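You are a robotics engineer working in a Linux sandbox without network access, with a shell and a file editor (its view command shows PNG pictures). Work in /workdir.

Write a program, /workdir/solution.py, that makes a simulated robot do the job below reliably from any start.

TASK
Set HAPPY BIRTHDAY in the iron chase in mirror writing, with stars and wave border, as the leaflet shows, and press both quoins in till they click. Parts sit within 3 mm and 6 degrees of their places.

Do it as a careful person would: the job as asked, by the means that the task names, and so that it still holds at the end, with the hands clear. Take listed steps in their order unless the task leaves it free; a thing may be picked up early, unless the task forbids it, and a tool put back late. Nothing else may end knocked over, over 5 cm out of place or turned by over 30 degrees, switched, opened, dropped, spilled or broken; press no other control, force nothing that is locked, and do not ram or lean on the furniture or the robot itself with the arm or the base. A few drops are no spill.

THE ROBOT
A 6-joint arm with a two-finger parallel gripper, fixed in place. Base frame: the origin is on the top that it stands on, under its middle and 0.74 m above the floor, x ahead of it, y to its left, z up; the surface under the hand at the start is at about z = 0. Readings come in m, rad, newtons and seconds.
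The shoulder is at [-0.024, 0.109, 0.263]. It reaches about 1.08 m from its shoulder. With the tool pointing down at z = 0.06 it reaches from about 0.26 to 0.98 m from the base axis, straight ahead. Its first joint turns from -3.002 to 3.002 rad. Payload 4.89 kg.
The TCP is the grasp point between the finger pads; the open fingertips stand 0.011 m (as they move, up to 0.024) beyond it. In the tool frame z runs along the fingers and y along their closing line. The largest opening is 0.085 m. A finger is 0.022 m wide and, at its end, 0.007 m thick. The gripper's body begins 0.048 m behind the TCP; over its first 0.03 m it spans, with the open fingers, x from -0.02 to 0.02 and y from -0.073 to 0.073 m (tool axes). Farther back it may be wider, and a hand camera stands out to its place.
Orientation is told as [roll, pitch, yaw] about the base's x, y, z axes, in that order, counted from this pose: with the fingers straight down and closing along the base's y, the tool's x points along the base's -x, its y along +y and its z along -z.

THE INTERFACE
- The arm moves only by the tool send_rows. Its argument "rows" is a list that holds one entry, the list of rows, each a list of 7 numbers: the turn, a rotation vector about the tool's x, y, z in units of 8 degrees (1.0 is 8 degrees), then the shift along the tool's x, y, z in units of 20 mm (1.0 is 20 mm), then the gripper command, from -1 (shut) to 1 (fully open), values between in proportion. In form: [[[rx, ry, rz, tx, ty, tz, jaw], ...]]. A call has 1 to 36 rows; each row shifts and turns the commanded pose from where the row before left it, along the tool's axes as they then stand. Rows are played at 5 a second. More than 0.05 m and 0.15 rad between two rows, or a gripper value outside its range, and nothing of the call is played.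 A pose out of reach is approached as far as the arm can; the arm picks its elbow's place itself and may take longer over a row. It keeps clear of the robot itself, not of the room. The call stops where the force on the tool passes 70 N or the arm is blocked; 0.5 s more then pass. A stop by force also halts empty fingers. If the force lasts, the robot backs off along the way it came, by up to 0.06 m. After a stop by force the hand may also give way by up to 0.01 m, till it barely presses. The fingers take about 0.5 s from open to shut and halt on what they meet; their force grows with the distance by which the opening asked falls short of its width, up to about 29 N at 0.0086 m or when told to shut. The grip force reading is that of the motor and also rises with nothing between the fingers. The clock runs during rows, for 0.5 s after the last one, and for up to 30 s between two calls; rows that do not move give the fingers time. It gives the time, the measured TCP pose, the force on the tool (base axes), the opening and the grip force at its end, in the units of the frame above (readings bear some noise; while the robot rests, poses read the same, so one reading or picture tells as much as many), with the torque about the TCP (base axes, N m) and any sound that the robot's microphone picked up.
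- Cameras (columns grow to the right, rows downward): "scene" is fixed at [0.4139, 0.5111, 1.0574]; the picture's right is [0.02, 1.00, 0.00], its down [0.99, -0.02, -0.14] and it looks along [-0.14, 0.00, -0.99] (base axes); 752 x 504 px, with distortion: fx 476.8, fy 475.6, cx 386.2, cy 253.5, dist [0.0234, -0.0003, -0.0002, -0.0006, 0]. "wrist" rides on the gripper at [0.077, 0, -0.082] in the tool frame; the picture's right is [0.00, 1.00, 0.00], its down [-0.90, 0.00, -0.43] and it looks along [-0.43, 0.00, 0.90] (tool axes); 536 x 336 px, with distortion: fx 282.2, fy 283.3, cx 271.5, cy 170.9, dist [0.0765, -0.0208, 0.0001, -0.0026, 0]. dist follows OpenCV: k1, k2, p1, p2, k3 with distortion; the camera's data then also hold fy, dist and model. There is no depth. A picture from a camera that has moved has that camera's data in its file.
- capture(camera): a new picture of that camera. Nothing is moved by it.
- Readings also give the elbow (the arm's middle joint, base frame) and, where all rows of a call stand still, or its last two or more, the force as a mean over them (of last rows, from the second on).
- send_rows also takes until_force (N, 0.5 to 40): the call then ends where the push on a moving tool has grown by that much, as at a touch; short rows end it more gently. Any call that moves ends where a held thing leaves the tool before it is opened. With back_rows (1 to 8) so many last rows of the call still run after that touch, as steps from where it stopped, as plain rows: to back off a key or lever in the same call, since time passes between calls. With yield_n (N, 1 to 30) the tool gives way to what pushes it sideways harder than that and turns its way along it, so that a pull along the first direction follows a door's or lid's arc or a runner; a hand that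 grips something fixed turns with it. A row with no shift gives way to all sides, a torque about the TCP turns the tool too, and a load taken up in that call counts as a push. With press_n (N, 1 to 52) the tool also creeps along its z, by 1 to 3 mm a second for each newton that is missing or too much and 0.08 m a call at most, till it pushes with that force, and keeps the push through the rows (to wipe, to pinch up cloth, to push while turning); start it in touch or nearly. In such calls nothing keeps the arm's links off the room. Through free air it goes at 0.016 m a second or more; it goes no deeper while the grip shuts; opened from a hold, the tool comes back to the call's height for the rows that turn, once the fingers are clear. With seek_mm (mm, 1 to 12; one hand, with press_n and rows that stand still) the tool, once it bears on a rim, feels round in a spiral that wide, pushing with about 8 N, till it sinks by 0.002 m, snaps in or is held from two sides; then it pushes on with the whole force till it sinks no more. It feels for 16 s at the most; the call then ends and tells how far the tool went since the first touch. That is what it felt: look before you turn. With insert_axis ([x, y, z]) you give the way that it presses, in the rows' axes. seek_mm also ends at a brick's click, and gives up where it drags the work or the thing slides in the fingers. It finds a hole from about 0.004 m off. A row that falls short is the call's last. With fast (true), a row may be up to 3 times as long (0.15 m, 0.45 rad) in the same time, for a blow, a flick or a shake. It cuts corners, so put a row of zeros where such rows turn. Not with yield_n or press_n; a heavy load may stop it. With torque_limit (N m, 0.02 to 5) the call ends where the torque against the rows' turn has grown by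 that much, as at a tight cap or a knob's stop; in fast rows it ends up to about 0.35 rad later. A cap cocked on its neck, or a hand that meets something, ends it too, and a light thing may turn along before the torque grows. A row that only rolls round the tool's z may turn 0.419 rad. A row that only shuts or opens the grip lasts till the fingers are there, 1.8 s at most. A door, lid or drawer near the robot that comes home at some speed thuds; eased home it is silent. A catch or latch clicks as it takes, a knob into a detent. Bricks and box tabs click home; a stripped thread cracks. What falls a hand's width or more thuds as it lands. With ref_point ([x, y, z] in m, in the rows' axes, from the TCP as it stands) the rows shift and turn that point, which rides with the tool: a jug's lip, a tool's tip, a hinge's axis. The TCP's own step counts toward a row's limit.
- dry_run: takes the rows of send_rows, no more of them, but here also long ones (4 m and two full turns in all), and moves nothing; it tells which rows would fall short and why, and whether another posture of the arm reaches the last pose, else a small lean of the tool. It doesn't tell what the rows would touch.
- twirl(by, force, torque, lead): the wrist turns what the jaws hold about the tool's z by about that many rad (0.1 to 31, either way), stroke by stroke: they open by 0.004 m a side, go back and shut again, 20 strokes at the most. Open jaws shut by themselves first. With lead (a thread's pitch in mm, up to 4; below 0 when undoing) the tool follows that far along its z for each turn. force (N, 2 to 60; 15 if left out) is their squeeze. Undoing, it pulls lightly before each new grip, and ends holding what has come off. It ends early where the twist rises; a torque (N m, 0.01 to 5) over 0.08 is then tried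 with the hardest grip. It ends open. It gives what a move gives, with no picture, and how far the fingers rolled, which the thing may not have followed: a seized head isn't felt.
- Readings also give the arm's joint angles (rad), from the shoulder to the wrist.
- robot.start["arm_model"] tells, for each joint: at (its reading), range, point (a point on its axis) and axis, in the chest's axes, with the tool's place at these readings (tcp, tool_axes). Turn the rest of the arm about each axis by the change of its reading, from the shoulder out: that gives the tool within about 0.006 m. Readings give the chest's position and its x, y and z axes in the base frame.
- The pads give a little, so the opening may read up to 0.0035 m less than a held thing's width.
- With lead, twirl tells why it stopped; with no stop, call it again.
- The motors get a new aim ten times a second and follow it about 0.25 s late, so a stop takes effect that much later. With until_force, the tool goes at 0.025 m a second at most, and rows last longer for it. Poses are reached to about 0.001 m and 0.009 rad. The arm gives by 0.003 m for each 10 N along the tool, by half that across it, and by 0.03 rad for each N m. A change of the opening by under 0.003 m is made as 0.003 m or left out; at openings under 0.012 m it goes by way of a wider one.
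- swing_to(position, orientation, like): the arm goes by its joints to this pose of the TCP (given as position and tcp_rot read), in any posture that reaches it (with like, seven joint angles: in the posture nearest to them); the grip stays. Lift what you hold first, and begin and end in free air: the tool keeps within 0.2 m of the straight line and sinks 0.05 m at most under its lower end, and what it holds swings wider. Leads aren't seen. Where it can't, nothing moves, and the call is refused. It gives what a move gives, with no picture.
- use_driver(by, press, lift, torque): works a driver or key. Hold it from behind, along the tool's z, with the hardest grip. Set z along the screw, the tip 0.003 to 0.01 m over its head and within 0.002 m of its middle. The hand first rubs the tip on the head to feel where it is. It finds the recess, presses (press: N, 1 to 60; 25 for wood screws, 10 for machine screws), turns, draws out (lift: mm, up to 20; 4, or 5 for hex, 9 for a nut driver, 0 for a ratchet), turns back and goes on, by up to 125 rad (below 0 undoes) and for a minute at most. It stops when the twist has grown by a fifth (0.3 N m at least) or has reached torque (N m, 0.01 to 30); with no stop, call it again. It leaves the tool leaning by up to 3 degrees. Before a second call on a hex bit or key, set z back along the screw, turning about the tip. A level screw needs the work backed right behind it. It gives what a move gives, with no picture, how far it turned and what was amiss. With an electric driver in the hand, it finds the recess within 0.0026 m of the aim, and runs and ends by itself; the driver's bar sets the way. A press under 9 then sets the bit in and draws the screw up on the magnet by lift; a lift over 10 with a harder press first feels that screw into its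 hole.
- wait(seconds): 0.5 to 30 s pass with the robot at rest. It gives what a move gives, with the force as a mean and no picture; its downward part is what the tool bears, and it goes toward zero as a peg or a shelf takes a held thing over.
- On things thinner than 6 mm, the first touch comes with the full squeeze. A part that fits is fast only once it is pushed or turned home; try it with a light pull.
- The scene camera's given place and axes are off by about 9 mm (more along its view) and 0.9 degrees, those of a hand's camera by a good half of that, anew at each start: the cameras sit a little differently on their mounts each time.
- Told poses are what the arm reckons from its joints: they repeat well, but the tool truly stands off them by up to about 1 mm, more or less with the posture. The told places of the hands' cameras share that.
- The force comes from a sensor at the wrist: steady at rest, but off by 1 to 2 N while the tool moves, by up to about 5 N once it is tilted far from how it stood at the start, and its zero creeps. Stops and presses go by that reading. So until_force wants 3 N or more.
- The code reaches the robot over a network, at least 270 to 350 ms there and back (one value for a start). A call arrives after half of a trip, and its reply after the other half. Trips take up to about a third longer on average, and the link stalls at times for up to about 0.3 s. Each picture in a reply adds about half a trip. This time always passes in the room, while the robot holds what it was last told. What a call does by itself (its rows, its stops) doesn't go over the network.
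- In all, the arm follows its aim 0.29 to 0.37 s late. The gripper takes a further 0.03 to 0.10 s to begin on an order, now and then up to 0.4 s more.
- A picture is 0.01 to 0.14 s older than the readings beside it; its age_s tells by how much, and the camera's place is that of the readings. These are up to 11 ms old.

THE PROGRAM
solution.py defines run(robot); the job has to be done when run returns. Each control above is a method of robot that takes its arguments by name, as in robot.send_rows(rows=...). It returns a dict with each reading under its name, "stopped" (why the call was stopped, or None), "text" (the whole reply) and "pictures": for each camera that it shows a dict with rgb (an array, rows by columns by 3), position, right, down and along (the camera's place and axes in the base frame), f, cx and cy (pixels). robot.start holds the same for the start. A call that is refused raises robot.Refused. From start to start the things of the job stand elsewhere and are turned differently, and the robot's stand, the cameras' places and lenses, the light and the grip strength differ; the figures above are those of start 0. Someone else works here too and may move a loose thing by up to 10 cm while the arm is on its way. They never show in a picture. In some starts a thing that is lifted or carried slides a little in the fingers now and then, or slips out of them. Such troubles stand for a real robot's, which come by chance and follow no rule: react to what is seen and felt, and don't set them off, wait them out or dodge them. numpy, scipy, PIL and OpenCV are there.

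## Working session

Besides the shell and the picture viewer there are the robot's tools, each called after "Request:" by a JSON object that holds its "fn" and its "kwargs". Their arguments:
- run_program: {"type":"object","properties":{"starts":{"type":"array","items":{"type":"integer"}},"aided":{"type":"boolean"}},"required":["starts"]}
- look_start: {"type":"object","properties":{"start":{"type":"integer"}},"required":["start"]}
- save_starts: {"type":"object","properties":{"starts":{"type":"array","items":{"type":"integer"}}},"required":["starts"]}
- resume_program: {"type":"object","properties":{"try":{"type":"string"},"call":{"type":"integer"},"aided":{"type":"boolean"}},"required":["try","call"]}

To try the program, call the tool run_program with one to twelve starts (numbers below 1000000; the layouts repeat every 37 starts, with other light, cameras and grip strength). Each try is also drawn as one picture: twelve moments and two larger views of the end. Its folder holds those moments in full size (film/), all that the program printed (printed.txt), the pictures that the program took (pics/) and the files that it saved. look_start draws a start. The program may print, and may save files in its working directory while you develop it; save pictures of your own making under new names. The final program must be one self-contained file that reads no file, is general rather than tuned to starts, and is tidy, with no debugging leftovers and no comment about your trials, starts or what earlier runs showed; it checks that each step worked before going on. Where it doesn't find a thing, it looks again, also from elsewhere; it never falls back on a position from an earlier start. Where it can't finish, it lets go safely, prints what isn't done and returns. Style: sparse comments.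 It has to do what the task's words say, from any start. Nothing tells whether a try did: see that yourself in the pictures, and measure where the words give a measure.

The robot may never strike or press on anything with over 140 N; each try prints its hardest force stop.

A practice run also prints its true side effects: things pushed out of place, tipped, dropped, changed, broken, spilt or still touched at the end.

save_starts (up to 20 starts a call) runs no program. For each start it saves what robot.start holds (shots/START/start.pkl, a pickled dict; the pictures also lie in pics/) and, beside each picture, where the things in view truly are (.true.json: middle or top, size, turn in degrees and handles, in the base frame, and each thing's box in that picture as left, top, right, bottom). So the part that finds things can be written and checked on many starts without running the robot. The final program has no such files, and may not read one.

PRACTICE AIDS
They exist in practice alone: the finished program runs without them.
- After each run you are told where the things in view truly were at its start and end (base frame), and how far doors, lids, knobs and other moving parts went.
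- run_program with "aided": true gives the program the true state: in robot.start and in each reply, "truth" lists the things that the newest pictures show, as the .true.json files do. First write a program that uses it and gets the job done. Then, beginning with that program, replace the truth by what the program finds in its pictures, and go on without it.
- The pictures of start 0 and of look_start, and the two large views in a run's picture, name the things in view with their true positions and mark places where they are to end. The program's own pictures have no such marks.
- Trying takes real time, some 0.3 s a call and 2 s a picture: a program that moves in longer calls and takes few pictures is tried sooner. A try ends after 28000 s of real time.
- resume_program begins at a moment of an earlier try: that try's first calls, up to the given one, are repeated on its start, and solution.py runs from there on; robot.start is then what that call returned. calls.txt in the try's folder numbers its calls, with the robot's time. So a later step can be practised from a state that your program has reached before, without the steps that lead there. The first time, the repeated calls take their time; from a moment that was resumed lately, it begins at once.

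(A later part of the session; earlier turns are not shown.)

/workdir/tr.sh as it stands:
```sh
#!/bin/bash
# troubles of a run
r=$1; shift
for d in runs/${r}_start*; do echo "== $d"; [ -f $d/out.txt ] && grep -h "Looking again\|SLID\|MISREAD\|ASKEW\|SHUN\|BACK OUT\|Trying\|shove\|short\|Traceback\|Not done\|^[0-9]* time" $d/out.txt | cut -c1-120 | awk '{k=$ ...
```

```bash
cd /workdir && ./tr.sh 023
```

```text
== runs/023_start149
432 | time 1041.0 cpu 179 calls 432 pictures 109
== runs/023_start151
481 | short [ 4.1 -2.9 -1.6  1.  -0.3  3.6]
484 | time 1184.8 cpu 175 calls 484 pictures 118
== runs/023_start152
462 | short [ 4.  -3.9  7.2  0.2 -0.7  3.7]
472 | short [-3.3  0.2 -1.7 -1.3 -1.7  2.6]
475 | time 1180.8 cpu 192 calls 475 pictures 119
== runs/023_start155
151 | SLID
151 | Looking again: 'Y' has slid between the fingers
479 | time 1206.1 cpu 189 calls 479 pictures 119
== runs/023_start158
352 | Looking again: stopped in row 25: the held thing left the tool; the commanded pose is now the measured one
394,474 | Looking again: stopped in row 4: the held thing left the tool; the commanded pose is now the measured one
442 | BACK OUT time: 1097.7
443 | Looking again: the arm was blocked
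532 | time 1362.8 cpu 256 calls 532 pictures 140
== runs/023_start159
417 | short [ 0.8 -4.9 -1.3 -0.8 -0.9  2.9]
426 | time 1079.7 cpu 166 calls 426 pictures 105
```

Request:
{"fn": "run_program", "kwargs": {"starts": [199,201,202,204,205,208], "aided": true}}

```text
start 199: the program ran to its end; ended at 1438 s after 543 calls; force stops 0; side effects: none; picture: runs/024_start199/film.png
truly, at the start (base frame, m): iron chase middle [0.201, 0.59, 0.019], turned 45.0 degrees; star block middle [-0.129, 0.421, 0.021], turned -87.0 degrees; letter h block middle [0.006, 0.566, 0.021], turned 13.0 degrees; letter a block middle [0.394, 0.712, 0.021], turned 39.0 degrees; letter p block middle [0.072, 0.376, 0.021], turned -169.0 degrees; letter p block middle [0.086, 0.716, 0.021], turned -135.0 degrees; letter y block middle [0.377, 0.936, 0.021], turned -177.0 degrees; star block middle [0.259, 0.939, 0.011], turned 130.0 degrees; letter b block middle [0.245, 0.745, 0.021], turned 161.0 degrees; letter i block middle [0.169, 0.405, 0.021], turned -62.0 degrees; letter r block middle [0.392, 0.786, 0.021], turned -61.0 degrees; letter t block middle [0.249, 0.42, 0.012], turned -28.0 degrees; letter h block middle [0.522, 0.825, 0.009], turned -160.0 degrees; letter d block middle [0.001, 0.472, 0.021], turned -61.0 degrees; letter a block middle [0.434, 0.752, 0.021], turned 48.0 degrees; letter y block middle [-0.04, 0.506, 0.021], turned 89.0 degrees
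truly, at the end (base frame, m): iron chase middle [0.202, 0.591, 0.019], turned 45.0 degrees; star block middle [0.217, 0.671, 0.029], turned 45.0 degrees; letter h block middle [0.203, 0.657, 0.029], turned 45.0 degrees; letter a block middle [0.191, 0.645, 0.029], turned 45.0 degrees; letter p block middle [0.178, 0.631, 0.029], turned 45.0 degrees; letter p block middle [0.164, 0.618, 0.029], turned 45.0 degrees; letter y block middle [0.172, 0.552, 0.029], turned 45.0 degrees; star block middle [0.135, 0.589, 0.029], turned 45.0 degrees; letter b block middle [0.256, 0.636, 0.029], turned 45.0 degrees; letter i block middle [0.245, 0.626, 0.029], turned -135.0 degrees; letter r block middle [0.234, 0.614, 0.029], turned 45.0 degrees; letter t block middle [0.222, 0.602, 0.029], turned 45.0 degrees; letter h block middle [0.21, 0.59, 0.029], turned 45.0 degrees; letter d block middle [0.198, 0.578, 0.029], turned 45.0 degrees; letter a block middle [0.186, 0.565, 0.029], turned 45.0 degrees; letter y block middle [0.15, 0.604, 0.029], turned 45.0 degrees
2 troubles; 543 The forme is set, and both quoins have clicked. 543 time 1437.1 cpu 277 calls 543 pictures 144

start 201: the program ran to its end; ended at 1033 s after 435 calls; force stops 0; side effects: none; picture: runs/024_start201/film.png
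truly, at the start (base frame, m): iron chase middle [0.201, 0.59, 0.019], turned 45.0 degrees; star block middle [-0.054, 0.501, 0.021], turned -163.0 degrees; letter h block middle [0.049, 0.684, 0.021], turned 26.0 degrees; letter a block middle [0.394, 0.712, 0.021], turned 39.0 degrees; letter p block middle [0.0, 0.419, 0.021], turned 61.0 degrees; letter p block middle [0.028, 0.55, 0.021], turned -175.0 degrees; letter y block middle [0.411, 0.799, 0.021], turned -151.0 degrees; star block middle [0.442, 0.838, 0.021], turned -34.0 degrees; letter b block middle [0.187, 0.793, 0.021], turned 31.0 degrees; letter i block middle [0.326, 0.474, 0.012], turned 26.0 degrees; letter r block middle [0.29, 0.928, 0.021], turned -105.0 degrees; letter t block middle [-0.03, 0.332, 0.021], turned 118.0 degrees; letter h block middle [0.474, 0.774, 0.021], turned 13.0 degrees; letter d block middle [0.199, 0.417, 0.017], turned 16.0 degrees; letter a block middle [0.367, 0.644, 0.021], turned -158.0 degrees; letter y block middle [-0.108, 0.452, 0.021], turned 39.0 degrees
truly, at the end (base frame, m): iron chase middle [0.201, 0.591, 0.019], turned 45.0 degrees; star block middle [0.217, 0.671, 0.029], turned 45.0 degrees; letter h block middle [0.203, 0.657, 0.029], turned 45.0 degrees; letter a block middle [0.185, 0.566, 0.029], turned 45.0 degrees; letter p block middle [0.164, 0.618, 0.029], turned 45.0 degrees; letter p block middle [0.177, 0.632, 0.029], turned 45.0 degrees; letter y block middle [0.15, 0.604, 0.029], turned 45.0 degrees; star block middle [0.135, 0.589, 0.029], turned 45.0 degrees; letter b block middle [0.255, 0.636, 0.029], turned 45.0 degrees; letter i block middle [0.245, 0.626, 0.029], turned 45.0 degrees; letter r block middle [0.234,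 0.615, 0.029], turned 45.0 degrees; letter t block middle [0.222, 0.602, 0.029], turned 45.0 degrees; letter h block middle [0.21, 0.59, 0.029], turned 45.0 degrees; letter d block middle [0.197, 0.578, 0.029], turned 45.0 degrees; letter a block middle [0.19, 0.645, 0.029], turned 45.0 degrees; letter y block middle [0.172, 0.552, 0.029], turned 45.0 degrees
0 troubles; 435 The forme is set, and both quoins have clicked. 435 time 1032.8 cpu 168 calls 435 pictures 105

start 202: the program ran to its end; ended at 1007 s after 422 calls; force stops 0; side effects: none; picture: runs/024_start202/film.png
truly, at the start (base frame, m): iron chase middle [0.201, 0.59, 0.019], turned 45.0 degrees; letter h block middle [0.01, 0.57, 0.021], turned -90.0 degrees; letter a block middle [0.394, 0.712, 0.021], turned 39.0 degrees; letter p block middle [0.268, 0.455, 0.01], turned 159.0 degrees; letter y block middle [0.341, 0.909, 0.021], turned -132.0 degrees; star block middle [0.42, 0.789, 0.021], turned -107.0 degrees; letter b block middle [0.209, 0.768, 0.021], turned -171.0 degrees; letter i block middle [0.19, 0.396, 0.006], turned -34.0 degrees; letter r block middle [0.302, 0.816, 0.021], turned -162.0 degrees; letter t block middle [-0.025, 0.358, 0.021], turned -7.0 degrees; letter h block middle [0.353, 0.672, 0.021], turned 45.0 degrees; letter d block middle [0.083, 0.349, 0.021], turned -130.0 degrees; letter a block middle [0.479, 0.801, 0.021], turned -117.0 degrees; letter y block middle [-0.098, 0.404, 0.021], turned -174.0 degrees; wave border middle [0.109, 0.682, 0.021], turned 45.0 degrees; spring quoin middle [-0.016, 0.608, 0.018], turned 120.0 degrees
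truly, at the end (base frame, m): iron chase middle [0.202, 0.591, 0.019], turned 45.0 degrees; star block middle [0.217, 0.671, 0.029], turned 45.0 degrees; letter h block middle [0.21, 0.59, 0.029], turned 45.0 degrees; letter a block middle [0.191, 0.644, 0.029], turned 45.0 degrees; letter p block middle [0.164, 0.618, 0.029], turned 45.0 degrees; letter p block middle [0.178, 0.631, 0.029], turned 45.0 degrees; letter y block middle [0.172, 0.552, 0.029], turned 45.0 degrees; star block middle [0.135, 0.589, 0.029], turned 45.0 degrees; letter b block middle [0.256, 0.636, 0.029], turned 45.0 degrees; letter i block middle [0.245, 0.626, 0.029], turned 45.0 degrees; letter r block middle [0.234, 0.614, 0.029], turned 45.0 degrees; letter t block middle [0.222, 0.602, 0.029], turned 45.0 degrees; letter h block middle [0.203, 0.657, 0.029], turned 45.0 degrees; letter d block middle [0.198, 0.578, 0.029], turned 45.0 degrees; letter a block middle [0.186, 0.565, 0.029], turned 45.0 degrees; letter y block middle [0.15, 0.604, 0.029], turned 45.0 degrees
0 troubles; 422 The forme is set, and both quoins have clicked. 422 time 1006.1 cpu 157 calls 422 pictures 104

start 204: the program ran to its end; ended at 1183 s after 466 calls; force stops 0; side effects: none; picture: runs/024_start204/film.png
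truly, at the start (base frame, m): iron chase middle [0.56, 0.275, 0.019], turned 0.0 degrees; star block middle [0.181, 0.325, 0.018], turned 113.0 degrees; letter h block middle [0.41, 0.342, 0.021], turned -177.0 degrees; letter a block middle [0.918, 0.239, 0.021], turned -42.0 degrees; letter p block middle [0.201, 0.242, 0.021], turned -171.0 degrees; letter p block middle [0.587, 0.39, 0.021], turned 117.0 degrees; letter y block middle [0.789, 0.403, 0.021], turned 99.0 degrees; star block middle [0.921, 0.299, 0.021], turned 55.0 degrees; letter b block middle [0.756, 0.447, 0.021], turned -169.0 degrees; letter i block middle [0.38, 0.105, 0.012], turned -166.0 degrees; letter r block middle [0.838, 0.424, 0.021], turned 163.0 degrees; letter t block middle [0.246, 0.2, 0.021], turned 23.0 degrees; letter h block middle [0.725, 0.225, 0.021], turned 0.0 degrees; letter d block middle [0.528, 0.141, 0.009], turned -98.0 degrees; letter a block middle [0.718, 0.173, 0.021], turned -150.0 degrees; letter y block middle [0.322, 0.385, 0.021], turned -73.0 degrees
truly, at the end (base frame, m): iron chase middle [0.56, 0.275, 0.019], turned 0.0 degrees; star block middle [0.512, 0.321, 0.029], turned 0.0 degrees; letter h block middle [0.608, 0.321, 0.029], turned 0.0 degrees; letter a block middle [0.59, 0.321, 0.029], turned 0.0 degrees; letter p block middle [0.553, 0.32, 0.029], turned 0.0 degrees; letter p block middle [0.572, 0.32, 0.029], turned 0.0 degrees; letter y block middle [0.533, 0.32, 0.029], turned 0.0 degrees; star block middle [0.628, 0.321, 0.029], turned 0.0 degrees; letter b block middle [0.63, 0.269, 0.029], turned 0.0 degrees; letter i block middle [0.616, 0.268, 0.029], turned 180.0 degrees; letter r block middle [0.6, 0.269, 0.029], turned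 0.0 degrees; letter t block middle [0.583, 0.268, 0.029], turned 0.0 degrees; letter h block middle [0.566, 0.269, 0.029], turned 0.0 degrees; letter d block middle [0.548, 0.269, 0.029], turned 0.0 degrees; letter a block middle [0.531, 0.269, 0.029], turned -1.0 degrees; letter y block middle [0.511, 0.268, 0.029], turned 0.0 degrees
1 troubles; 466 The forme is set, and both quoins have clicked. 466 time 1182.0 cpu 197 calls 466 pictures 125

start 205: the program ran to its end; ended at 1187 s after 488 calls; force stops 0; side effects: none; picture: runs/024_start205/film.png
truly, at the start (base frame, m): iron chase middle [0.554, 0.181, 0.017], turned -75.0 degrees; letter h block middle [0.438, 0.436, 0.021], turned 157.0 degrees; letter a block middle [0.793, 0.24, 0.021], turned -159.0 degrees; letter p block middle [0.219, 0.289, 0.021], turned -73.0 degrees; letter p block middle [0.377, 0.43, 0.021], turned 86.0 degrees; letter y block middle [0.943, 0.327, 0.017], turned -111.0 degrees; star block middle [0.812, 0.481, 0.011], turned -93.0 degrees; letter b block middle [0.674, 0.41, 0.021], turned 96.0 degrees; letter i block middle [0.325, 0.259, 0.021], turned 132.0 degrees; letter r block middle [0.916, 0.416, 0.021], turned 44.0 degrees; letter t block middle [0.246, 0.149, 0.016], turned 180.0 degrees; letter h block middle [0.736, 0.169, 0.021], turned 111.0 degrees; letter d block middle [0.21, 0.206, 0.021], turned -104.0 degrees; letter a block middle [0.839, 0.225, 0.021], turned 3.0 degrees; letter y block middle [0.224, 0.394, 0.021], turned -64.0 degrees; wave border middle [0.536, 0.387, 0.021], turned 143.0 degrees
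truly, at the end (base frame, m): iron chase middle [0.554, 0.178, 0.017], turned -75.0 degrees; star block middle [0.615, 0.124, 0.025], turned -75.0 degrees; letter h block middle [0.549, 0.171, 0.027], turned -76.0 degrees; letter a block middle [0.541, 0.205, 0.028], turned -75.0 degrees; letter p block middle [0.596, 0.197, 0.028], turned -75.0 degrees; letter p block middle [0.601, 0.178, 0.027], turned -75.0 degrees; letter y block middle [0.536, 0.223, 0.028], turned -75.0 degrees; star block middle [0.586, 0.236, 0.029], turned -75.0 degrees; letter b block middle [0.565, 0.109, 0.025], turned -75.0 degrees; letter i block middle [0.561, 0.123, 0.025], turned 105.0 degrees; letter r block middle [0.558, 0.138, 0.026], turned -75.0 degrees; letter t block middle [0.553, 0.155, 0.026], turned -75.0 degrees; letter h block middle [0.61, 0.143, 0.026], turned -75.0 degrees; letter d block middle [0.545, 0.188, 0.027], turned -76.0 degrees; letter a block middle [0.605, 0.16, 0.027], turned -75.0 degrees; letter y block middle [0.591, 0.216, 0.028], turned -75.0 degrees
0 troubles; 488 The forme is set, and both quoins have clicked. 488 time 1186.3 cpu 184 calls 488 pictures 121

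start 208: the program ran to its end; ended at 1266 s after 505 calls; force stops 0; side effects: none; picture: runs/024_start208/film.png
truly, at the start (base frame, m): iron chase middle [0.201, -0.595, 0.017], turned 10.0 degrees; star block middle [0.366, -0.197, 0.021], turned 22.0 degrees; letter h block middle [0.37, -0.465, 0.021], turned 179.0 degrees; letter a block middle [0.225, -0.782, 0.021], turned -96.0 degrees; letter p block middle [0.199, -0.271, 0.021], turned -121.0 degrees; letter p block middle [0.447, -0.4, 0.021], turned -151.0 degrees; letter y block middle [0.412, -0.803, 0.021], turned -87.0 degrees; star block middle [0.379, -0.917, 0.021], turned 60.0 degrees; letter b block middle [0.452, -0.611, 0.021], turned -168.0 degrees; letter i block middle [0.006, -0.379, 0.012], turned 68.0 degrees; letter r block middle [0.272, -0.913, 0.021], turned -67.0 degrees; letter t block middle [0.068, -0.281, 0.012], turned 93.0 degrees; letter h block middle [0.169, -0.718, 0.021], turned -92.0 degrees; letter d block middle [0.238, -0.194, 0.021], turned 123.0 degrees; letter a block middle [0.225, -0.82, 0.021], turned 117.0 degrees; letter y block middle [0.413, -0.219, 0.021], turned -96.0 degrees
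truly, at the end (base frame, m): iron chase middle [0.201, -0.595, 0.017], turned 10.0 degrees; star block middle [0.26, -0.539, 0.029], turned 10.0 degrees; letter h block middle [0.207, -0.601, 0.028], turned 10.0 degrees; letter a block middle [0.222, -0.546, 0.028], turned 10.0 degrees; letter p block middle [0.185, -0.552, 0.027], turned 10.0 degrees; letter p block middle [0.204, -0.549, 0.027], turned 10.0 degrees; letter y block middle [0.166, -0.555, 0.027], turned 10.0 degrees; star block middle [0.145, -0.558, 0.026], turned 10.0 degrees; letter b block middle [0.271, -0.59, 0.029], turned 10.0 degrees; letter i block middle [0.256, -0.592, 0.029], turned -170.0 degrees; letter r block middle [0.241, -0.595, 0.028], turned 10.0 degrees; letter t block middle [0.223, -0.598, 0.028], turned 10.0 degrees; letter h block middle [0.24, -0.543, 0.028], turned 10.0 degrees; letter d block middle [0.19, -0.604, 0.027], turned 10.0 degrees; letter a block middle [0.172, -0.607, 0.027], turned 10.0 degrees; letter y block middle [0.153, -0.61, 0.026], turned 10.0 degrees
0 troubles; 505 The forme is set, and both quoins have clicked. 505 time 1265.8 cpu 189 calls 505 pictures 120
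```

```bash
cd /workdir && ./tr.sh 024; awk '$1>=345 && $1<=500' runs/023_start158/out.txt | grep -v " part <" | cut -c1-260; grep -A12 "BACK OUT" runs/023_start158/out.txt | head -20
```

```text
== runs/024_start199
191 | Looking again: '?' is not where it was
225 | Looking again: stopped in row 21: the held thing left the tool; the commanded pose is now the measured one
543 | time 1437.1 cpu 277 calls 543 pictures 144
== runs/024_start201
425 | short [ 3.   7.4  2.  -0.6 -1.4  2.6]
435 | time 1032.8 cpu 168 calls 435 pictures 105
== runs/024_start202
411 | short [ 3.1  1.4 -6.4 -0.5 -1.2  3. ]
422 | time 1006.1 cpu 157 calls 422 pictures 104
== runs/024_start204
108 | Looking again: 'P' is not where it was
284 | SLID
466 | time 1182.0 cpu 197 calls 466 pictures 125
== runs/024_start205
479 | short [-2.  -2.8  2.3  2.  -0.4  3.2]
488 | time 1186.3 cpu 184 calls 488 pictures 121
== runs/024_start208
160 | SLID
502 | short [-4.3  3.3  2.3 -3.  -1.6  1.5]
505 | time 1265.8 cpu 189 calls 505 pictures 120
346 seated wave True <wave e0.71 L0.95 v1 > [ 5.5 -1.6  0.   0.1  0.   0.3] [ 69.4  82.3 132.5]
346 shift <quoin e0.71 v4 sure flat [0.7, 0.58, 0.43, 0.38]> [1000.   -0.    0.] [-116.4   88.8   13.5] lean 0.87 0.50 to [   0.    0. 1000.] [-180.    -0.    15.5] 
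348 confirm quoin True <quoin e0.85 v1 flat > [ 5.9  0.  -0.  -0.   0.3 -0.4]
350 grip 34.0m 34.0m [-3.8  1.6  0.3  0.1 -0.7  1. ]
352 Looking again: stopped in row 25: the held thing left the tool; the commanded pose is now the measured one
352 trouble 804.10 
371 shift <quoin e0.73 v4 sure flat [0.71, 0.6, 0.35, 0.34]> [1000.    0.    0.] [-148.1   16.6   13.5] lean 0.64 0.77 to [   0.    0. 1000.] [-180.    90.    15.5] 
373 confirm quoin True <quoin e0.69 v1 flat > [-25.3   0.    0.   -0.   -0.2   0.2]
375 grip 34.0m 34.0m [ 2.6 -1.7  2.1  0.9 -0.2 -0.4]
378 inspect True <quoin e0.72 v1 > [ 0.3  6.4 -0.4  0.6 -0.   0.5]
388 staged <quoin e0.64 v3 sure flat [0.66, 0.4, 0.34, 0.26]> [  -0.    0. 1000.] [-0.   0.2  2.  -0.4 -0.2  1. ]
390 confirm quoin True <quoin e0.65 v1 flat > [ 0.   0.  -8.   0.1 -0.1 -0. ]
392 grip 34.0m 34.0m [ 5.  -2.  -3.  -0.2  0.2  0.1]
394 Looking again: stopped in row 4: the held thing left the tool; the commanded pose is now the measured one
394 trouble 946.60 
409 shift <quoin e0.67 v3 sure [0.68, 0.56, 0.48, 0.39]> [999.1  21.2 -36.7] [-83.1  10.4  32.8] lean 0.85 0.50 to [   0.    0. 1000.] [-180.    60.    15.5] 
411 confirm quoin True <quoin e0.48 v1 > [-11.1   3.6   7.9  -0.   -0.5   1.1]
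413 grip 34.0m 34.0m [ 0.7  1.5 -2.2 -0.2 -0.1 -0. ]
416 inspect True <quoin e0.91 v1 > [ 0.2  5.8 -0.3 -1.3  0.  -0.9]
426 staged <quoin e0.74 v3 sure flat [0.8, 0.53, 0.34, 0.32]> [   0.    0. 1000.] [-0.   1.3  2.   0.7 -0.3  1.3]
428 confirm quoin True <quoin e0.68 v1 flat > [ 0.  -0.   9.  -0.5 -0.2 -0. ]
430 grip 34.0m 34.0m [ 1.  -3.  -2.3  0.1  0.   0.1]
433 inspect True <quoin e0.71 v1 > [-0.2 74.   0.3 -0.9  0.6  1.1]
433 chase [30.4 73.7 89.3] [-0.   0.  -0.4 -0.3 -0.   0. ]
434 brink False [ 0.3  0.9 14. ] bias 1.1m
435 sink 4 True [-0.5  0.9  1.7] [-1.2, -0.1, 0.9]
436 sink 8 False [-0.4  1.   1.6] [-1.0, -1.0, 5.7]
439 seated quoin True <quoin e0.55 v1 > [-0.9 -0.2 -6.6 -1.2  0.5  0.3] [ 46.6  82.6 109.9]
439 shift <quoin e0.65 v4 sure flat [0.65, 0.55, 0.41, 0.32]> [1000.    0.    0.] [190.2  71.2  13.5] lean 0.50 0.87 to [   0.    0. 1000.] [-150.    90.    15.5] 
441 confirm quoin True <quoin e0.83 v1 flat > [10.4  0.  -0.  -0.   1.2  0.3]
442 BACK OUT time: 1097.7
443 Looking again: the arm was blocked
443 trouble 1099.20 
452 shift <quoin e0.66 v3 sure flat [0.7, 0.58, 0.41, 0.29]> [1000.   -0.    0.] [190.1  71.2  13.5] lean 0.87 0.50 to [   0.    0. 1000.] [-180.    90.    15.5] 
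454 confirm quoin True <quoin e0.86 v1 flat > [-2.1 -0.   0.  -0.   0.7 -0.5]
456 grip 34.0m 34.0m [-0.1  1.6 -3.6  0.1 -0.5  0.9]
459 inspect True <quoin e0.84 v1 > [-0.1 -1.1  0.2 -0.5 -0.  -0.5]
469 staged <quoin e0.54 v3 sure flat [0.65, 0.48, 0.31, 0.27]> [   0.   -0. 1000.] [-1.   0.2 -2.9  0.1 -0.1 -0.2]
471 confirm quoin True <quoin e0.69 v1 flat > [-0.   0.  -5.9 -0.4  0.  -0. ]
473 grip 34.0m 34.0m [-0.   2.   2.1 -0.8  0.1 -0.4]
474 Looking again: stopped in row 4: the held thing left the tool; the commanded pose is now the measured one
474 trouble 1195.70 
483 shift <quoin e0.62 v3 sure flat [0.69, 0.59, 0.42, 0.33]> [1000.   -0.    0.] [-205.6   85.9   13.5] lean 0.87 0.50 to [   0.    0. 1000.] [-180.    60.    15.5] 
485 confirm quoin True <quoin e0.79 v1 flat > [ 5.9  0.   0.   0.   0.5 -0.5]
487 grip 34.0m 34.0m [-3.4  1.6 -2.4 -0.1 -0.6 -0.4]
490 inspect True <quoin e0.97 v1 > [-0.   2.1  0.  -0.9 -0.  -0.7]
500 staged <quoin e0.55 v3 sure flat [0.65, 0.41, 0.37, 0.31]> [  -0.   -0. 1000.] [-2.5  2.2 -0.7  0.1  0.1 -0. ]
442 BACK OUT time: 1097.7
position: [0.2427, 0.7969, 0.0374]
tcp_rot: [-0.004, 1.049, -2.908]
force: [-1.7, -0.5, 3.1]
moment: [-0.09, 0.1, -0.13]
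opening: 0.0461
grip_force: 0.1
joint angles: [1.419, 1.234, 0.0, 1.213, 3.032, 2.501, -2.26]
elbow: [0.1141, 0.3981, 0.4041]
joints allow a turn about the tool's z of: [5.236, -0.698]
the forearm leant on something, up to 21 N
chest position: [0.0001, -0.0001, 0.26 [1.419, 1.234, 0.0, 1.213, 3.032, 2.501, -2.26]
443 Looking again: the arm was blocked
```

Request:
{"fn": "run_program", "kwargs": {"starts": [246,248,251,252,254,256,257], "aided": true}}

```text
start 246: the program ran to its end; ended at 1152 s after 459 calls; force stops 0; side effects: none; picture: runs/025_start246/film.png
truly, at the start (base frame, m): iron chase middle [0.59, -0.202, 0.019], turned -45.0 degrees; star block middle [0.43, 0.082, 0.021], turned -72.0 degrees; letter h block middle [0.556, -0.029, 0.021], turned -66.0 degrees; letter a block middle [0.718, -0.383, 0.021], turned 14.0 degrees; letter p block middle [0.352, -0.143, 0.01], turned -152.0 degrees; letter p block middle [0.507, -0.091, 0.021], turned -172.0 degrees; letter y block middle [0.929, -0.378, 0.021], turned -52.0 degrees; star block middle [0.865, -0.271, 0.021], turned 18.0 degrees; letter b block middle [0.74, -0.243, 0.021], turned 49.0 degrees; letter i block middle [0.398, -0.183, 0.017], turned 113.0 degrees; letter r block middle [0.821, -0.419, 0.021], turned 98.0 degrees; letter t block middle [0.375, 0.064, 0.021], turned -102.0 degrees; letter h block middle [0.615, -0.402, 0.017], turned 121.0 degrees; letter d block middle [0.373, -0.05, 0.021], turned -28.0 degrees; letter a block middle [0.791, -0.467, 0.021], turned -174.0 degrees; letter y block middle [0.498, 0.126, 0.021], turned 161.0 degrees
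truly, at the end (base frame, m): iron chase middle [0.591, -0.202, 0.019], turned -45.0 degrees; star block middle [0.589, -0.135, 0.029], turned -45.0 degrees; letter h block middle [0.657, -0.203, 0.029], turned -45.0 degrees; letter a block middle [0.644, -0.191, 0.029], turned -45.0 degrees; letter p block middle [0.618, -0.164, 0.029], turned -45.0 degrees; letter p block middle [0.631, -0.178, 0.029], turned -45.0 degrees; letter y block middle [0.552, -0.172, 0.029], turned -45.0 degrees; star block middle [0.671, -0.217, 0.029], turned -45.0 degrees; letter b block middle [0.636, -0.256, 0.029], turned -45.0 degrees; letter i block middle [0.626, -0.245, 0.029], turned 135.0 degrees; letter r block middle [0.614, -0.234, 0.029], turned -45.0 degrees; letter t block middle [0.602, -0.222, 0.029], turned -45.0 degrees; letter h block middle [0.59, -0.21, 0.029], turned -45.0 degrees; letter d block middle [0.578, -0.198, 0.029], turned -45.0 degrees; letter a block middle [0.565, -0.186, 0.029], turned -45.0 degrees; letter y block middle [0.604, -0.15, 0.029], turned -45.0 degrees
1 troubles; 459 The forme is set, and both quoins have clicked. 459 time 1151.8 cpu 198 calls 459 pictures 118

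start 248: the program ran to its end; ended at 1147 s after 465 calls; force stops 0; side effects: none; picture: runs/025_start248/film.png
truly, at the start (base frame, m): iron chase middle [0.452, 0.249, 0.019], turned 100.0 degrees; star block middle [0.122, 0.384, 0.021], turned 26.0 degrees; letter h block middle [0.555, 0.447, 0.021], turned 71.0 degrees; letter a block middle [0.671, 0.214, 0.021], turned 159.0 degrees; letter p block middle [0.331, 0.068, 0.012], turned -100.0 degrees; letter p block middle [0.314, 0.357, 0.021], turned -98.0 degrees; letter y block middle [0.828, 0.289, 0.021], turned -17.0 degrees; star block middle [0.789, 0.34, 0.021], turned -148.0 degrees; letter b block middle [0.577, 0.395, 0.021], turned -155.0 degrees; letter i block middle [0.318, 0.17, 0.021], turned -72.0 degrees; letter r block middle [0.684, 0.342, 0.021], turned -26.0 degrees; letter t block middle [0.119, 0.272, 0.021], turned 148.0 degrees; letter h block middle [0.616, 0.2, 0.021], turned -160.0 degrees; letter d block middle [0.135, 0.192, 0.021], turned 51.0 degrees; letter a block middle [0.766, 0.205, 0.021], turned -56.0 degrees; letter y block middle [0.062, 0.314, 0.01], turned -99.0 degrees
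truly, at the end (base frame, m): iron chase middle [0.452, 0.249, 0.019], turned 100.0 degrees; star block middle [0.416, 0.194, 0.029], turned 100.0 degrees; letter h block middle [0.457, 0.256, 0.029], turned 100.0 degrees; letter a block middle [0.402, 0.271, 0.029], turned 100.0 degrees; letter p block middle [0.409, 0.234, 0.029], turned 100.0 degrees; letter p block middle [0.405, 0.253, 0.029], turned 100.0 degrees; letter y block middle [0.412, 0.215, 0.029], turned 100.0 degrees; star block middle [0.395, 0.308, 0.029], turned 100.0 degrees; letter b block middle [0.446, 0.319, 0.029], turned 100.0 degrees; letter i block middle [0.449, 0.305, 0.029], turned -80.0 degrees; letter r block middle [0.452, 0.289, 0.029], turned 100.0 degrees; letter t block middle [0.455, 0.272, 0.029], turned 100.0 degrees; letter h block middle [0.399, 0.289, 0.029], turned 100.0 degrees; letter d block middle [0.46, 0.238, 0.029], turned 100.0 degrees; letter a block middle [0.463, 0.221, 0.029], turned 99.0 degrees; letter y block middle [0.467, 0.202, 0.029], turned 100.0 degrees
0 troubles; 465 The forme is set, and both quoins have clicked. 465 time 1146.6 cpu 163 calls 465 pictures 115

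start 251: the program ran to its end; ended at 997 s after 426 calls; force stops 0; side effects: none; picture: runs/025_start251/film.png
truly, at the start (base frame, m): iron chase middle [0.313, 0.51, 0.017], turned 138.0 degrees; star block middle [-0.013, 0.431, 0.021], turned 5.0 degrees; letter h block middle [0.089, 0.52, 0.021], turned -118.0 degrees; letter a block middle [0.522, 0.751, 0.021], turned 109.0 degrees; letter p block middle [0.22, 0.315, 0.012], turned 71.0 degrees; letter p block middle [0.11, 0.449, 0.021], turned 42.0 degrees; letter y block middle [0.317, 0.815, 0.021], turned -120.0 degrees; star block middle [0.449, 0.781, 0.021], turned -9.0 degrees; letter b block middle [0.23, 0.78, 0.021], turned 63.0 degrees; letter i block middle [-0.042, 0.339, 0.021], turned -64.0 degrees; letter r block middle [0.441, 0.849, 0.021], turned 105.0 degrees; letter t block middle [0.092, 0.263, 0.021], turned -149.0 degrees; letter h block middle [0.408, 0.598, 0.021], turned -75.0 degrees; letter d block middle [0.083, 0.348, 0.021], turned -78.0 degrees; letter a block middle [0.416, 0.687, 0.021], turned 89.0 degrees; letter y block middle [-0.033, 0.476, 0.021], turned 132.0 degrees
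truly, at the end (base frame, m): iron chase middle [0.314, 0.51, 0.017], turned 138.0 degrees; star block middle [0.319, 0.444, 0.026], turned 138.0 degrees; letter h block middle [0.314, 0.518, 0.027], turned 138.0 degrees; letter a block middle [0.34, 0.495, 0.027], turned 138.0 degrees; letter p block middle [0.289, 0.471, 0.027], turned 138.0 degrees; letter p block middle [0.275, 0.484, 0.027], turned 138.0 degrees; letter y block middle [0.303, 0.458, 0.027], turned 138.0 degrees; star block middle [0.233, 0.522, 0.029], turned 138.0 degrees; letter b block middle [0.267, 0.562, 0.029], turned 138.0 degrees; letter i block middle [0.277, 0.552, 0.028], turned -42.0 degrees; letter r block middle [0.289, 0.541, 0.028], turned 138.0 degrees; letter t block middle [0.302, 0.529, 0.028], turned 138.0 degrees; letter h block middle [0.248, 0.509, 0.028], turned 138.0 degrees; letter d block middle [0.327, 0.507, 0.027], turned 138.0 degrees; letter a block middle [0.261, 0.496, 0.028], turned 138.0 degrees; letter y block middle [0.354, 0.482, 0.026], turned 138.0 degrees
1 troubles; 426 The forme is set, and both quoins have clicked. 426 time 995.8 cpu 148 calls 426 pictures 105

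start 252: the program ran to its end; ended at 2822 s after 938 calls; force stops 0; side effects: none; picture: runs/025_start252/film.png
truly, at the start (base frame, m): iron chase middle [0.532, -0.251, 0.019], turned 17.0 degrees; star block middle [0.43, 0.148, 0.021], turned 81.0 degrees; letter h block middle [0.701, -0.073, 0.021], turned 27.0 degrees; letter a block middle [0.712, -0.394, 0.021], turned -51.0 degrees; letter p block middle [0.334, 0.057, 0.021], turned -89.0 degrees; letter p block middle [0.532, -0.013, 0.021], turned 66.0 degrees; letter y block middle [0.778, -0.412, 0.021], turned 129.0 degrees; star block middle [0.909, -0.332, 0.021], turned 134.0 degrees; letter b block middle [0.777, -0.192, 0.021], turned 138.0 degrees; letter i block middle [0.33, -0.009, 0.021], turned 70.0 degrees; letter r block middle [0.839, -0.302, 0.021], turned -82.0 degrees; letter t block middle [0.298, -0.039, 0.021], turned -117.0 degrees; letter h block middle [0.797, -0.504, 0.021], turned 150.0 degrees; letter d block middle [0.378, -0.143, 0.021], turned -35.0 degrees; letter a block middle [0.595, -0.413, 0.012], turned 166.0 degrees; letter y block middle [0.385, 0.11, 0.021], turned -74.0 degrees
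truly, at the end (base frame, m): iron chase middle [0.533, -0.251, 0.019], turned 17.0 degrees; star block middle [0.584, -0.188, 0.029], turned 17.0 degrees; letter h block middle [0.54, -0.256, 0.029], turned 17.0 degrees; letter a block middle [0.506, -0.266, 0.029], turned 17.0 degrees; letter p block middle [0.512, -0.21, 0.029], turned 17.0 degrees; letter p block middle [0.53, -0.204, 0.029], turned 17.0 degrees; letter y block middle [0.493, -0.216, 0.029], turned 17.0 degrees; star block middle [0.473, -0.222, 0.029], turned 17.0 degrees; letter b block middle [0.602, -0.236, 0.029], turned 17.0 degrees; letter i block middle [0.588, -0.241, 0.029], turned -163.0 degrees; letter r block middle [0.572, -0.246, 0.029], turned 17.0 degrees; letter t block middle [0.556, -0.251, 0.029], turned 17.0 degrees; letter h block middle [0.565, -0.194, 0.029], turned 17.0 degrees; letter d block middle [0.523, -0.261, 0.029], turned 17.0 degrees; letter a block middle [0.548, -0.199, 0.029], turned 17.0 degrees; letter y block middle [0.488, -0.272, 0.029], turned 17.0 degrees
9 troubles; 938 Not done: the quoin of line 2 is not pressed in. 938 time 2821.0 cpu 750 calls 938 pictures 358

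start 254: the program ran to its end; ended at 1257 s after 496 calls; force stops 0; side effects: none; picture: runs/025_start254/film.png
truly, at the start (base frame, m): iron chase middle [0.209, -0.594, 0.017], turned 96.0 degrees; star block middle [0.386, -0.193, 0.021], turned -76.0 degrees; letter h block middle [0.392, -0.411, 0.021], turned 44.0 degrees; letter a block middle [0.225, -0.782, 0.021], turned -96.0 degrees; letter p block middle [0.256, -0.224, 0.021], turned 166.0 degrees; letter p block middle [0.313, -0.347, 0.021], turned 116.0 degrees; letter y block middle [0.402, -0.818, 0.021], turned 25.0 degrees; star block middle [0.412, -0.902, 0.021], turned 48.0 degrees; letter b block middle [0.388, -0.649, 0.021], turned 163.0 degrees; letter i block middle [0.21, -0.203, 0.021], turned 76.0 degrees; letter r block middle [0.322, -0.832, 0.021], turned -162.0 degrees; letter t block middle [0.313, -0.194, 0.021], turned -51.0 degrees; letter h block middle [0.225, -0.725, 0.021], turned -90.0 degrees; letter d block middle [0.012, -0.372, 0.012], turned -77.0 degrees; letter a block middle [0.225, -0.907, 0.021], turned 108.0 degrees; letter y block middle [0.448, -0.268, 0.021], turned 35.0 degrees
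truly, at the end (base frame, m): iron chase middle [0.208, -0.593, 0.017], turned 96.0 degrees; star block middle [0.156, -0.531, 0.026], turned 96.0 degrees; letter h block middle [0.214, -0.587, 0.028], turned 96.0 degrees; letter a block middle [0.16, -0.568, 0.027], turned 96.0 degrees; letter p block middle [0.163, -0.606, 0.027], turned 96.0 degrees; letter p block middle [0.162, -0.587, 0.027], turned 96.0 degrees; letter y block middle [0.165, -0.625, 0.027], turned 96.0 degrees; star block middle [0.168, -0.646, 0.027], turned 96.0 degrees; letter b block middle [0.207, -0.523, 0.028], turned 96.0 degrees; letter i block middle [0.209, -0.538, 0.028], turned 96.0 degrees; letter r block middle [0.21, -0.554, 0.028], turned 96.0 degrees; letter t block middle [0.212, -0.571, 0.028], turned 96.0 degrees; letter h block middle [0.158, -0.55, 0.027], turned 96.0 degrees; letter d block middle [0.216, -0.605, 0.028], turned 96.0 degrees; letter a block middle [0.217, -0.622, 0.028], turned 96.0 degrees; letter y block middle [0.219, -0.642, 0.028], turned 96.0 degrees
0 troubles; 496 The forme is set, and both quoins have clicked. 496 time 1255.9 cpu 156 calls 496 pictures 118

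start 256: the program ran to its end; ended at 1571 s after 615 calls; force stops 0; side effects: none; picture: runs/025_start256/film.png
truly, at the start (base frame, m): iron chase middle [0.239, -0.601, 0.019], turned 90.0 degrees; star block middle [0.389, -0.309, 0.021], turned 1.0 degrees; letter h block middle [0.453, -0.358, 0.021], turned 35.0 degrees; letter a block middle [0.236, -0.846, 0.021], turned 128.0 degrees; letter p block middle [0.132, -0.311, 0.012], turned -9.0 degrees; letter p block middle [0.311, -0.349, 0.021], turned -174.0 degrees; letter y block middle [0.323, -0.841, 0.021], turned -57.0 degrees; star block middle [0.382, -0.885, 0.021], turned -62.0 degrees; letter b block middle [0.358, -0.456, 0.021], turned -10.0 degrees; letter i block middle [0.092, -0.523, 0.012], turned -13.0 degrees; letter r block middle [0.435, -0.838, 0.021], turned -81.0 degrees; letter t block middle [0.278, -0.227, 0.021], turned 31.0 degrees; letter h block middle [0.225, -0.725, 0.021], turned -90.0 degrees; letter d block middle [0.232, -0.248, 0.021], turned -40.0 degrees; letter a block middle [0.222, -0.942, 0.017], turned 164.0 degrees; letter y block middle [0.354, -0.241, 0.021], turned 79.0 degrees
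truly, at the end (base frame, m): iron chase middle [0.239, -0.601, 0.019], turned 90.0 degrees; star block middle [0.194, -0.533, 0.029], turned 90.0 degrees; letter h block middle [0.194, -0.553, 0.029], turned 90.0 degrees; letter a block middle [0.194, -0.571, 0.029], turned 90.0 degrees; letter p block middle [0.194, -0.608, 0.029], turned 90.0 degrees; letter p block middle [0.194, -0.589, 0.029], turned 90.0 degrees; letter y block middle [0.194, -0.628, 0.029], turned 90.0 degrees; star block middle [0.194, -0.649, 0.029], turned 90.0 degrees; letter b block middle [0.246, -0.531, 0.029], turned 90.0 degrees; letter i block middle [0.246, -0.545, 0.029], turned 90.0 degrees; letter r block middle [0.245, -0.561, 0.029], turned 90.0 degrees; letter t block middle [0.246, -0.578, 0.029], turned 90.0 degrees; letter h block middle [0.246, -0.595, 0.029], turned 90.0 degrees; letter d block middle [0.246, -0.613, 0.029], turned 90.0 degrees; letter a block middle [0.246, -0.63, 0.029], turned 91.0 degrees; letter y block middle [0.246, -0.65, 0.029], turned 90.0 degrees
4 troubles; 615 The forme is set, and both quoins have clicked. 615 time 1570.5 cpu 256 calls 615 pictures 167

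start 257: the program ran to its end; ended at 1255 s after 497 calls; force stops 0; side effects: none; picture: runs/025_start257/film.png
truly, at the start (base frame, m): iron chase middle [0.56, 0.275, 0.019], turned 0.0 degrees; star block middle [0.253, 0.44, 0.021], turned -127.0 degrees; letter h block middle [0.412, 0.37, 0.021], turned 147.0 degrees; letter a block middle [0.871, 0.232, 0.021], turned 111.0 degrees; letter p block middle [0.23, 0.28, 0.021], turned 58.0 degrees; letter p block middle [0.472, 0.451, 0.021], turned 77.0 degrees; letter y block middle [0.959, 0.317, 0.01], turned 53.0 degrees; star block middle [0.843, 0.414, 0.021], turned 116.0 degrees; letter b block middle [0.718, 0.389, 0.021], turned -93.0 degrees; letter i block middle [0.396, 0.01, 0.012], turned 128.0 degrees; letter r block middle [0.839, 0.326, 0.021], turned -53.0 degrees; letter t block middle [0.471, 0.167, 0.021], turned 98.0 degrees; letter h block middle [0.938, 0.22, 0.018], turned 57.0 degrees; letter d block middle [0.318, 0.293, 0.021], turned -142.0 degrees; letter a block middle [0.734, 0.208, 0.021], turned -134.0 degrees; letter y block middle [0.326, 0.412, 0.021], turned 140.0 degrees
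truly, at the end (base frame, m): iron chase middle [0.56, 0.275, 0.019], turned 0.0 degrees; star block middle [0.628, 0.321, 0.029], turned 0.0 degrees; letter h block middle [0.608, 0.321, 0.029], turned 0.0 degrees; letter a block middle [0.531, 0.269, 0.029], turned 0.0 degrees; letter p block middle [0.553, 0.32, 0.029], turned 0.0 degrees; letter p block middle [0.572, 0.32, 0.029], turned 0.0 degrees; letter y block middle [0.512, 0.269, 0.029], turned 0.0 degrees; star block middle [0.512, 0.32, 0.029], turned 0.0 degrees; letter b block middle [0.631, 0.269, 0.029], turned 0.0 degrees; letter i block middle [0.616, 0.269, 0.029], turned -180.0 degrees; letter r block middle [0.6, 0.268, 0.029], turned 0.0 degrees; letter t block middle [0.583, 0.269, 0.029], turned 0.0 degrees; letter h block middle [0.566, 0.269, 0.029], turned 0.0 degrees; letter d block middle [0.548, 0.269, 0.029], turned 0.0 degrees; letter a block middle [0.59, 0.32, 0.029], turned 0.0 degrees; letter y block middle [0.533, 0.321, 0.029], turned 0.0 degrees
2 troubles; 497 The forme is set, and both quoins have clicked. 497 time 1254.0 cpu 207 calls 497 pictures 124
```

```bash
cd /workdir && ./tr.sh 025; grep -n "Looking again" runs/025_start252/out.txt | head -3; grep "^[0-9]* part <" runs/025_start252/out.txt | head -22 | cut -c1-150; grep -v " part <" runs/025_start252/out.txt | tail -75 | head -50 | cut -c1-200
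```

```text
== runs/025_start246
240 | short [-0.   2.   3.6  0.7  1.2  2.9]
337 | Looking again: 'wave' is not where it was
459 | time 1151.8 cpu 198 calls 459 pictures 118
== runs/025_start248
465 | time 1146.6 cpu 163 calls 465 pictures 115
== runs/025_start251
220,401 | SLID
385 | Looking again: stopped in row 4: the held thing left the tool; the commanded pose is now the measured one
426 | time 995.8 cpu 148 calls 426 pictures 105
== runs/025_start252
365 | Looking again: 'wave' is not where it was
424,491,558,625,692,765,832,899 | Looking again: 'wave' is not found
938 | Not done: 'wave' is not set in line 3.
938 | Not done: 'quoin' is not set in line 1.
938 | Not done: 'quoin' is not set in line 2.
938 | Not done: the quoin of line 1 is not pressed in.
938 | Not done: the quoin of line 2 is not pressed in.
938 | time 2821.0 cpu 750 calls 938 pictures 358
== runs/025_start254
482 | short [-1.7  0.9  0.8  0.3 -2.2  5. ]
493 | short [-1.6 -3.9  3.9 -0.6 -1.3  3.1]
496 | time 1255.9 cpu 156 calls 496 pictures 118
== runs/025_start256
75 | Looking again: stopped in row 13: the held thing left the tool; the commanded pose is now the measured one
494 | Looking again: stopped in row 7: the held thing left the tool; the commanded pose is now the measured one
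527,564 | Looking again: stopped in row 4: the held thing left the tool; the commanded pose is now the measured one
603 | short [ 3.5  0.1  3.8 -0.6 -2.4  4. ]
612 | short [-4.9  3.2 -3.6 -2.2 -2.2  3.5]
615 | time 1570.5 cpu 256 calls 615 pictures 167
== runs/025_start257
61 | Looking again: '*' is not between the fingers as planned
388 | Looking again: stopped in row 4: the held thing left the tool; the commanded pose is now the measured one
488 | short [-2.6  4.3 -2.5 -1.  -1.9  2.2]
497 | time 1254.0 cpu 207 calls 497 pictures 124
178:365 Looking again: 'wave' is not where it was
189:424 Looking again: 'wave' is not found
200:491 Looking again: 'wave' is not found
63 part <wave e0.79 L0.96 v2 sure flat > [ 0.2 94.8 16. ] [  -0.    0. 1000.]
63 part <S e0.64 L0.96 v2 sure flat > [-164.5  -85.2   16. ] [   0.    0. 1000.]
63 part <D e0.60 L0.90 v3 sure flat > [-191.4 -144.3   16. ] [   0.    0. 1000.]
63 part <A e0.60 L0.90 v4 sure flat > [ 153.  -181.4    7. ] [  -0.   -0. 1000.]
63 part <N e0.61 L0.95 v2 sure flat > [165.2 -20.2  16. ] [   0.    0. 1000.]
63 part <P e0.75 L0.96 v1 sure flat > [-175.    56.8   16. ] [  -0.   -0. 1000.]
63 part <A e0.64 L0.95 v2 sure flat > [222.1 -84.9  16. ] [   0.    0. 1000.]
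63 part <quoin e0.77 v4 sure flat [0.65, 0.55, 0.33, 0.31]> [-124.   113.4   13.5] [-1000.    -0.    -0.]
63 part <H e0.72 L0.94 v4 sure flat > [-13.1 133.8  16. ] [   0.   -0. 1000.]
63 part <* e0.63 L0.97 v1 sure flat > [-360.5   99.    16. ] [  -0.   -0. 1000.]
63 part <Y e0.83 L0.97 v2 sure flat > [-364.7   40.4   16. ] [   0.    0. 1000.]
63 part <P e0.80 L0.95 v3 sure flat > [-363.6  -33.3   16. ] [   0.    0. 1000.]
63 part <I e0.89 L0.98 v1 sure flat > [-320.   -82.9   16. ] [   0.   -0. 1000.]
63 part <T e0.55 L0.94 v4 sure flat > [-321.7 -127.3   16. ] [  -0.   -0. 1000.]
63 part <B e0.83 L0.95 v2 sure flat > [125.3 103.9  16. ] [  -0.   -0. 1000.]
63 part <quoin e0.68 v4 sure flat [0.62, 0.47, 0.4, 0.29]> [214.6 137.   13.5] [-1000.     0.    -0.]
63 part <R e0.64 L0.96 v4 sure flat > [247.2  70.2  16. ] [   0.   -0. 1000.]
63 part <* e0.58 L0.95 v3 sure flat > [318.  98.  16.] [   0.   -0. 1000.]
63 part <E e0.66 L0.94 v4 sure flat > [222.3 -19.9  16. ] [  -0.   -0. 1000.]
63 part <Y e0.75 L0.97 v4 sure flat > [281.2 -50.9  16. ] [  -0.    0. 1000.]
63 part <H e0.81 L0.94 v1 sure flat > [ 360.1 -103.    16. ] [  -0.    0. 1000.]
394 part <S e0.64 L0.84 v2 sure flat > [-163.4  -85.4   16. ] [   0.    0. 1000.]
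295 inspect True <H e0.82 L0.92 v1 > [ 0.  86.2 -0.  -0.5  0.2  1.1]
301 staged <H e0.92 L0.98 v1 sure flat > [   0.   -0. 1000.] [3.  1.  0.9 0.1 0.2 0.1]
303 confirm H True <H e0.71 L0.96 v1 flat > [-0.  -0.   1.9 -0.8  0.   0. ]
305 grip 34.0m 34.0m [-2.  -3.  -0.  -0.1 -0.1  0.4]
308 inspect True <H e0.62 L0.78 v1 > [-0.1 42.   0.2 -0.1  0.6 -0.2]
308 chase [ 66.3  93.2 134.9] [0.  0.  0.2 0.2 0.2 0. ]
309 brink False [-5.   0.2 13.8] bias 0.3m
310 sink 4 True [-5.1 -0.   9.3] [-0.1, 1.0, 0.9]
311 sink 8 False [-4.8  0.2  0.3] [0.1, 0.4, 1.9]
313 slide True [0.  0.5 1.1] [-2.3, 0.4, 0.7]
316 seated H True <H e0.90 L0.98 v1 > [  4.2 -10.9   4.4  -0.5   0.4   0.5] [ 74.4  90.4 141.6]
318 confirm D True <D e0.81 L0.94 v1 flat > [ 0.  -0.  -2.6 -0.7  0.1 -0. ]
320 grip 34.0m 34.0m [ 0.   0.  -0.3 -0.   0.1 -0.5]
323 inspect True <D e0.72 L0.89 v1 > [-0.  16.2  0.1  0.5 -0.9  0.5]
323 chase [ 62.2  59.4 113.9] [ 0.   0.   0.5 -0.3 -0.2 -0. ]
324 brink False [-4.5  0.5 14.2] bias 0.2m
325 sink 4 False [-4.2  0.5  0.2] [0.1, 0.4, 2.9]
327 slide True [0.7 0.4 0.4] [-1.5, 0.3, -0.3]
330 seated D True <D e0.93 L0.98 v1 > [29.5 -3.6 14.  -0.1  0.5 -0.2] [ 74.   67.8 129.9]
332 confirm A True <A e0.82 L0.96 v1 flat > [-0.  -0.  -4.6 -0.4 -0.  -0. ]
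334 grip 34.0m 34.0m [ 2.   4.  -0.9  0.1  0.1  1.3]
337 inspect True <A e0.64 L0.79 v1 > [ 0.2 20.4 -0.3  0.1 -0.3 -0.3]
337 chase [ 63.7  45.3 108.4] [ 0.  -0.  -0.9 -0.   0.1  0. ]
338 brink False [-4.9  0.5 13.2] bias 0.4m
339 sink 4 False [-4.7  0.6  0.3] [-0.3, 0.4, 1.3]
341 slide True [0.2 0.5 1.6] [-1.1, 0.9, 0.3]
344 seated A True <A e0.75 L0.98 v1 > [14.6 -7.3  9.6 -0.1  0.5  0.2] [ 69.   54.2 118.1]
346 confirm Y True <Y e0.84 L0.94 v1 flat > [-0.  -0.   0.8  0.6 -0.2 -0. ]
348 grip 34.0m 34.0m [ 2.  -3.   2.8 -0.4 -0.5 -0.4]
351 inspect True <Y e0.49 L0.87 v1 > [ 0.1 16.8 -0.1 -0.1  0.2  2.1]
351 chase [ 62.2  68.5 118.4] [ 0.   0.  -0.5  0.3 -0.2  0. ]
352 brink False [-4.9  1.5 14.5] bias 1.2m
356 sink 4 True [-4.9  0.7  1.3] [0.0, 0.6, 2.1]
358 slide False [1.6 1.1 3. ] [-2.3, 1.0, 1.0]
361 seated Y True <Y e0.72 L0.94 v1 > [-30.4  -1.1  -3.8  -0.4   0.1  -0.5] [ 74.7  61.2 127.3]
363 confirm wave False <wave e0.00 L-0.13 v1 flat > [  0.   -0.  -14.3  -0.4  -0.5   0. ]
365 Looking again: 'wave' is not where it was
365 trouble 895.40 
424 Looking again: 'wave' is not found
424 trouble 1131.50 
491 Looking again: 'wave' is not found
491 trouble 1346.30 
558 Looking again: 'wave' is not found
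558 trouble 1557.90 
625 Looking again: 'wave' is not found
625 trouble 1782.10 
692 Looking again: 'wave' is not found
692 trouble 2006.90 
765 Looking again: 'wave' is not found
765 trouble 2255.20 
```

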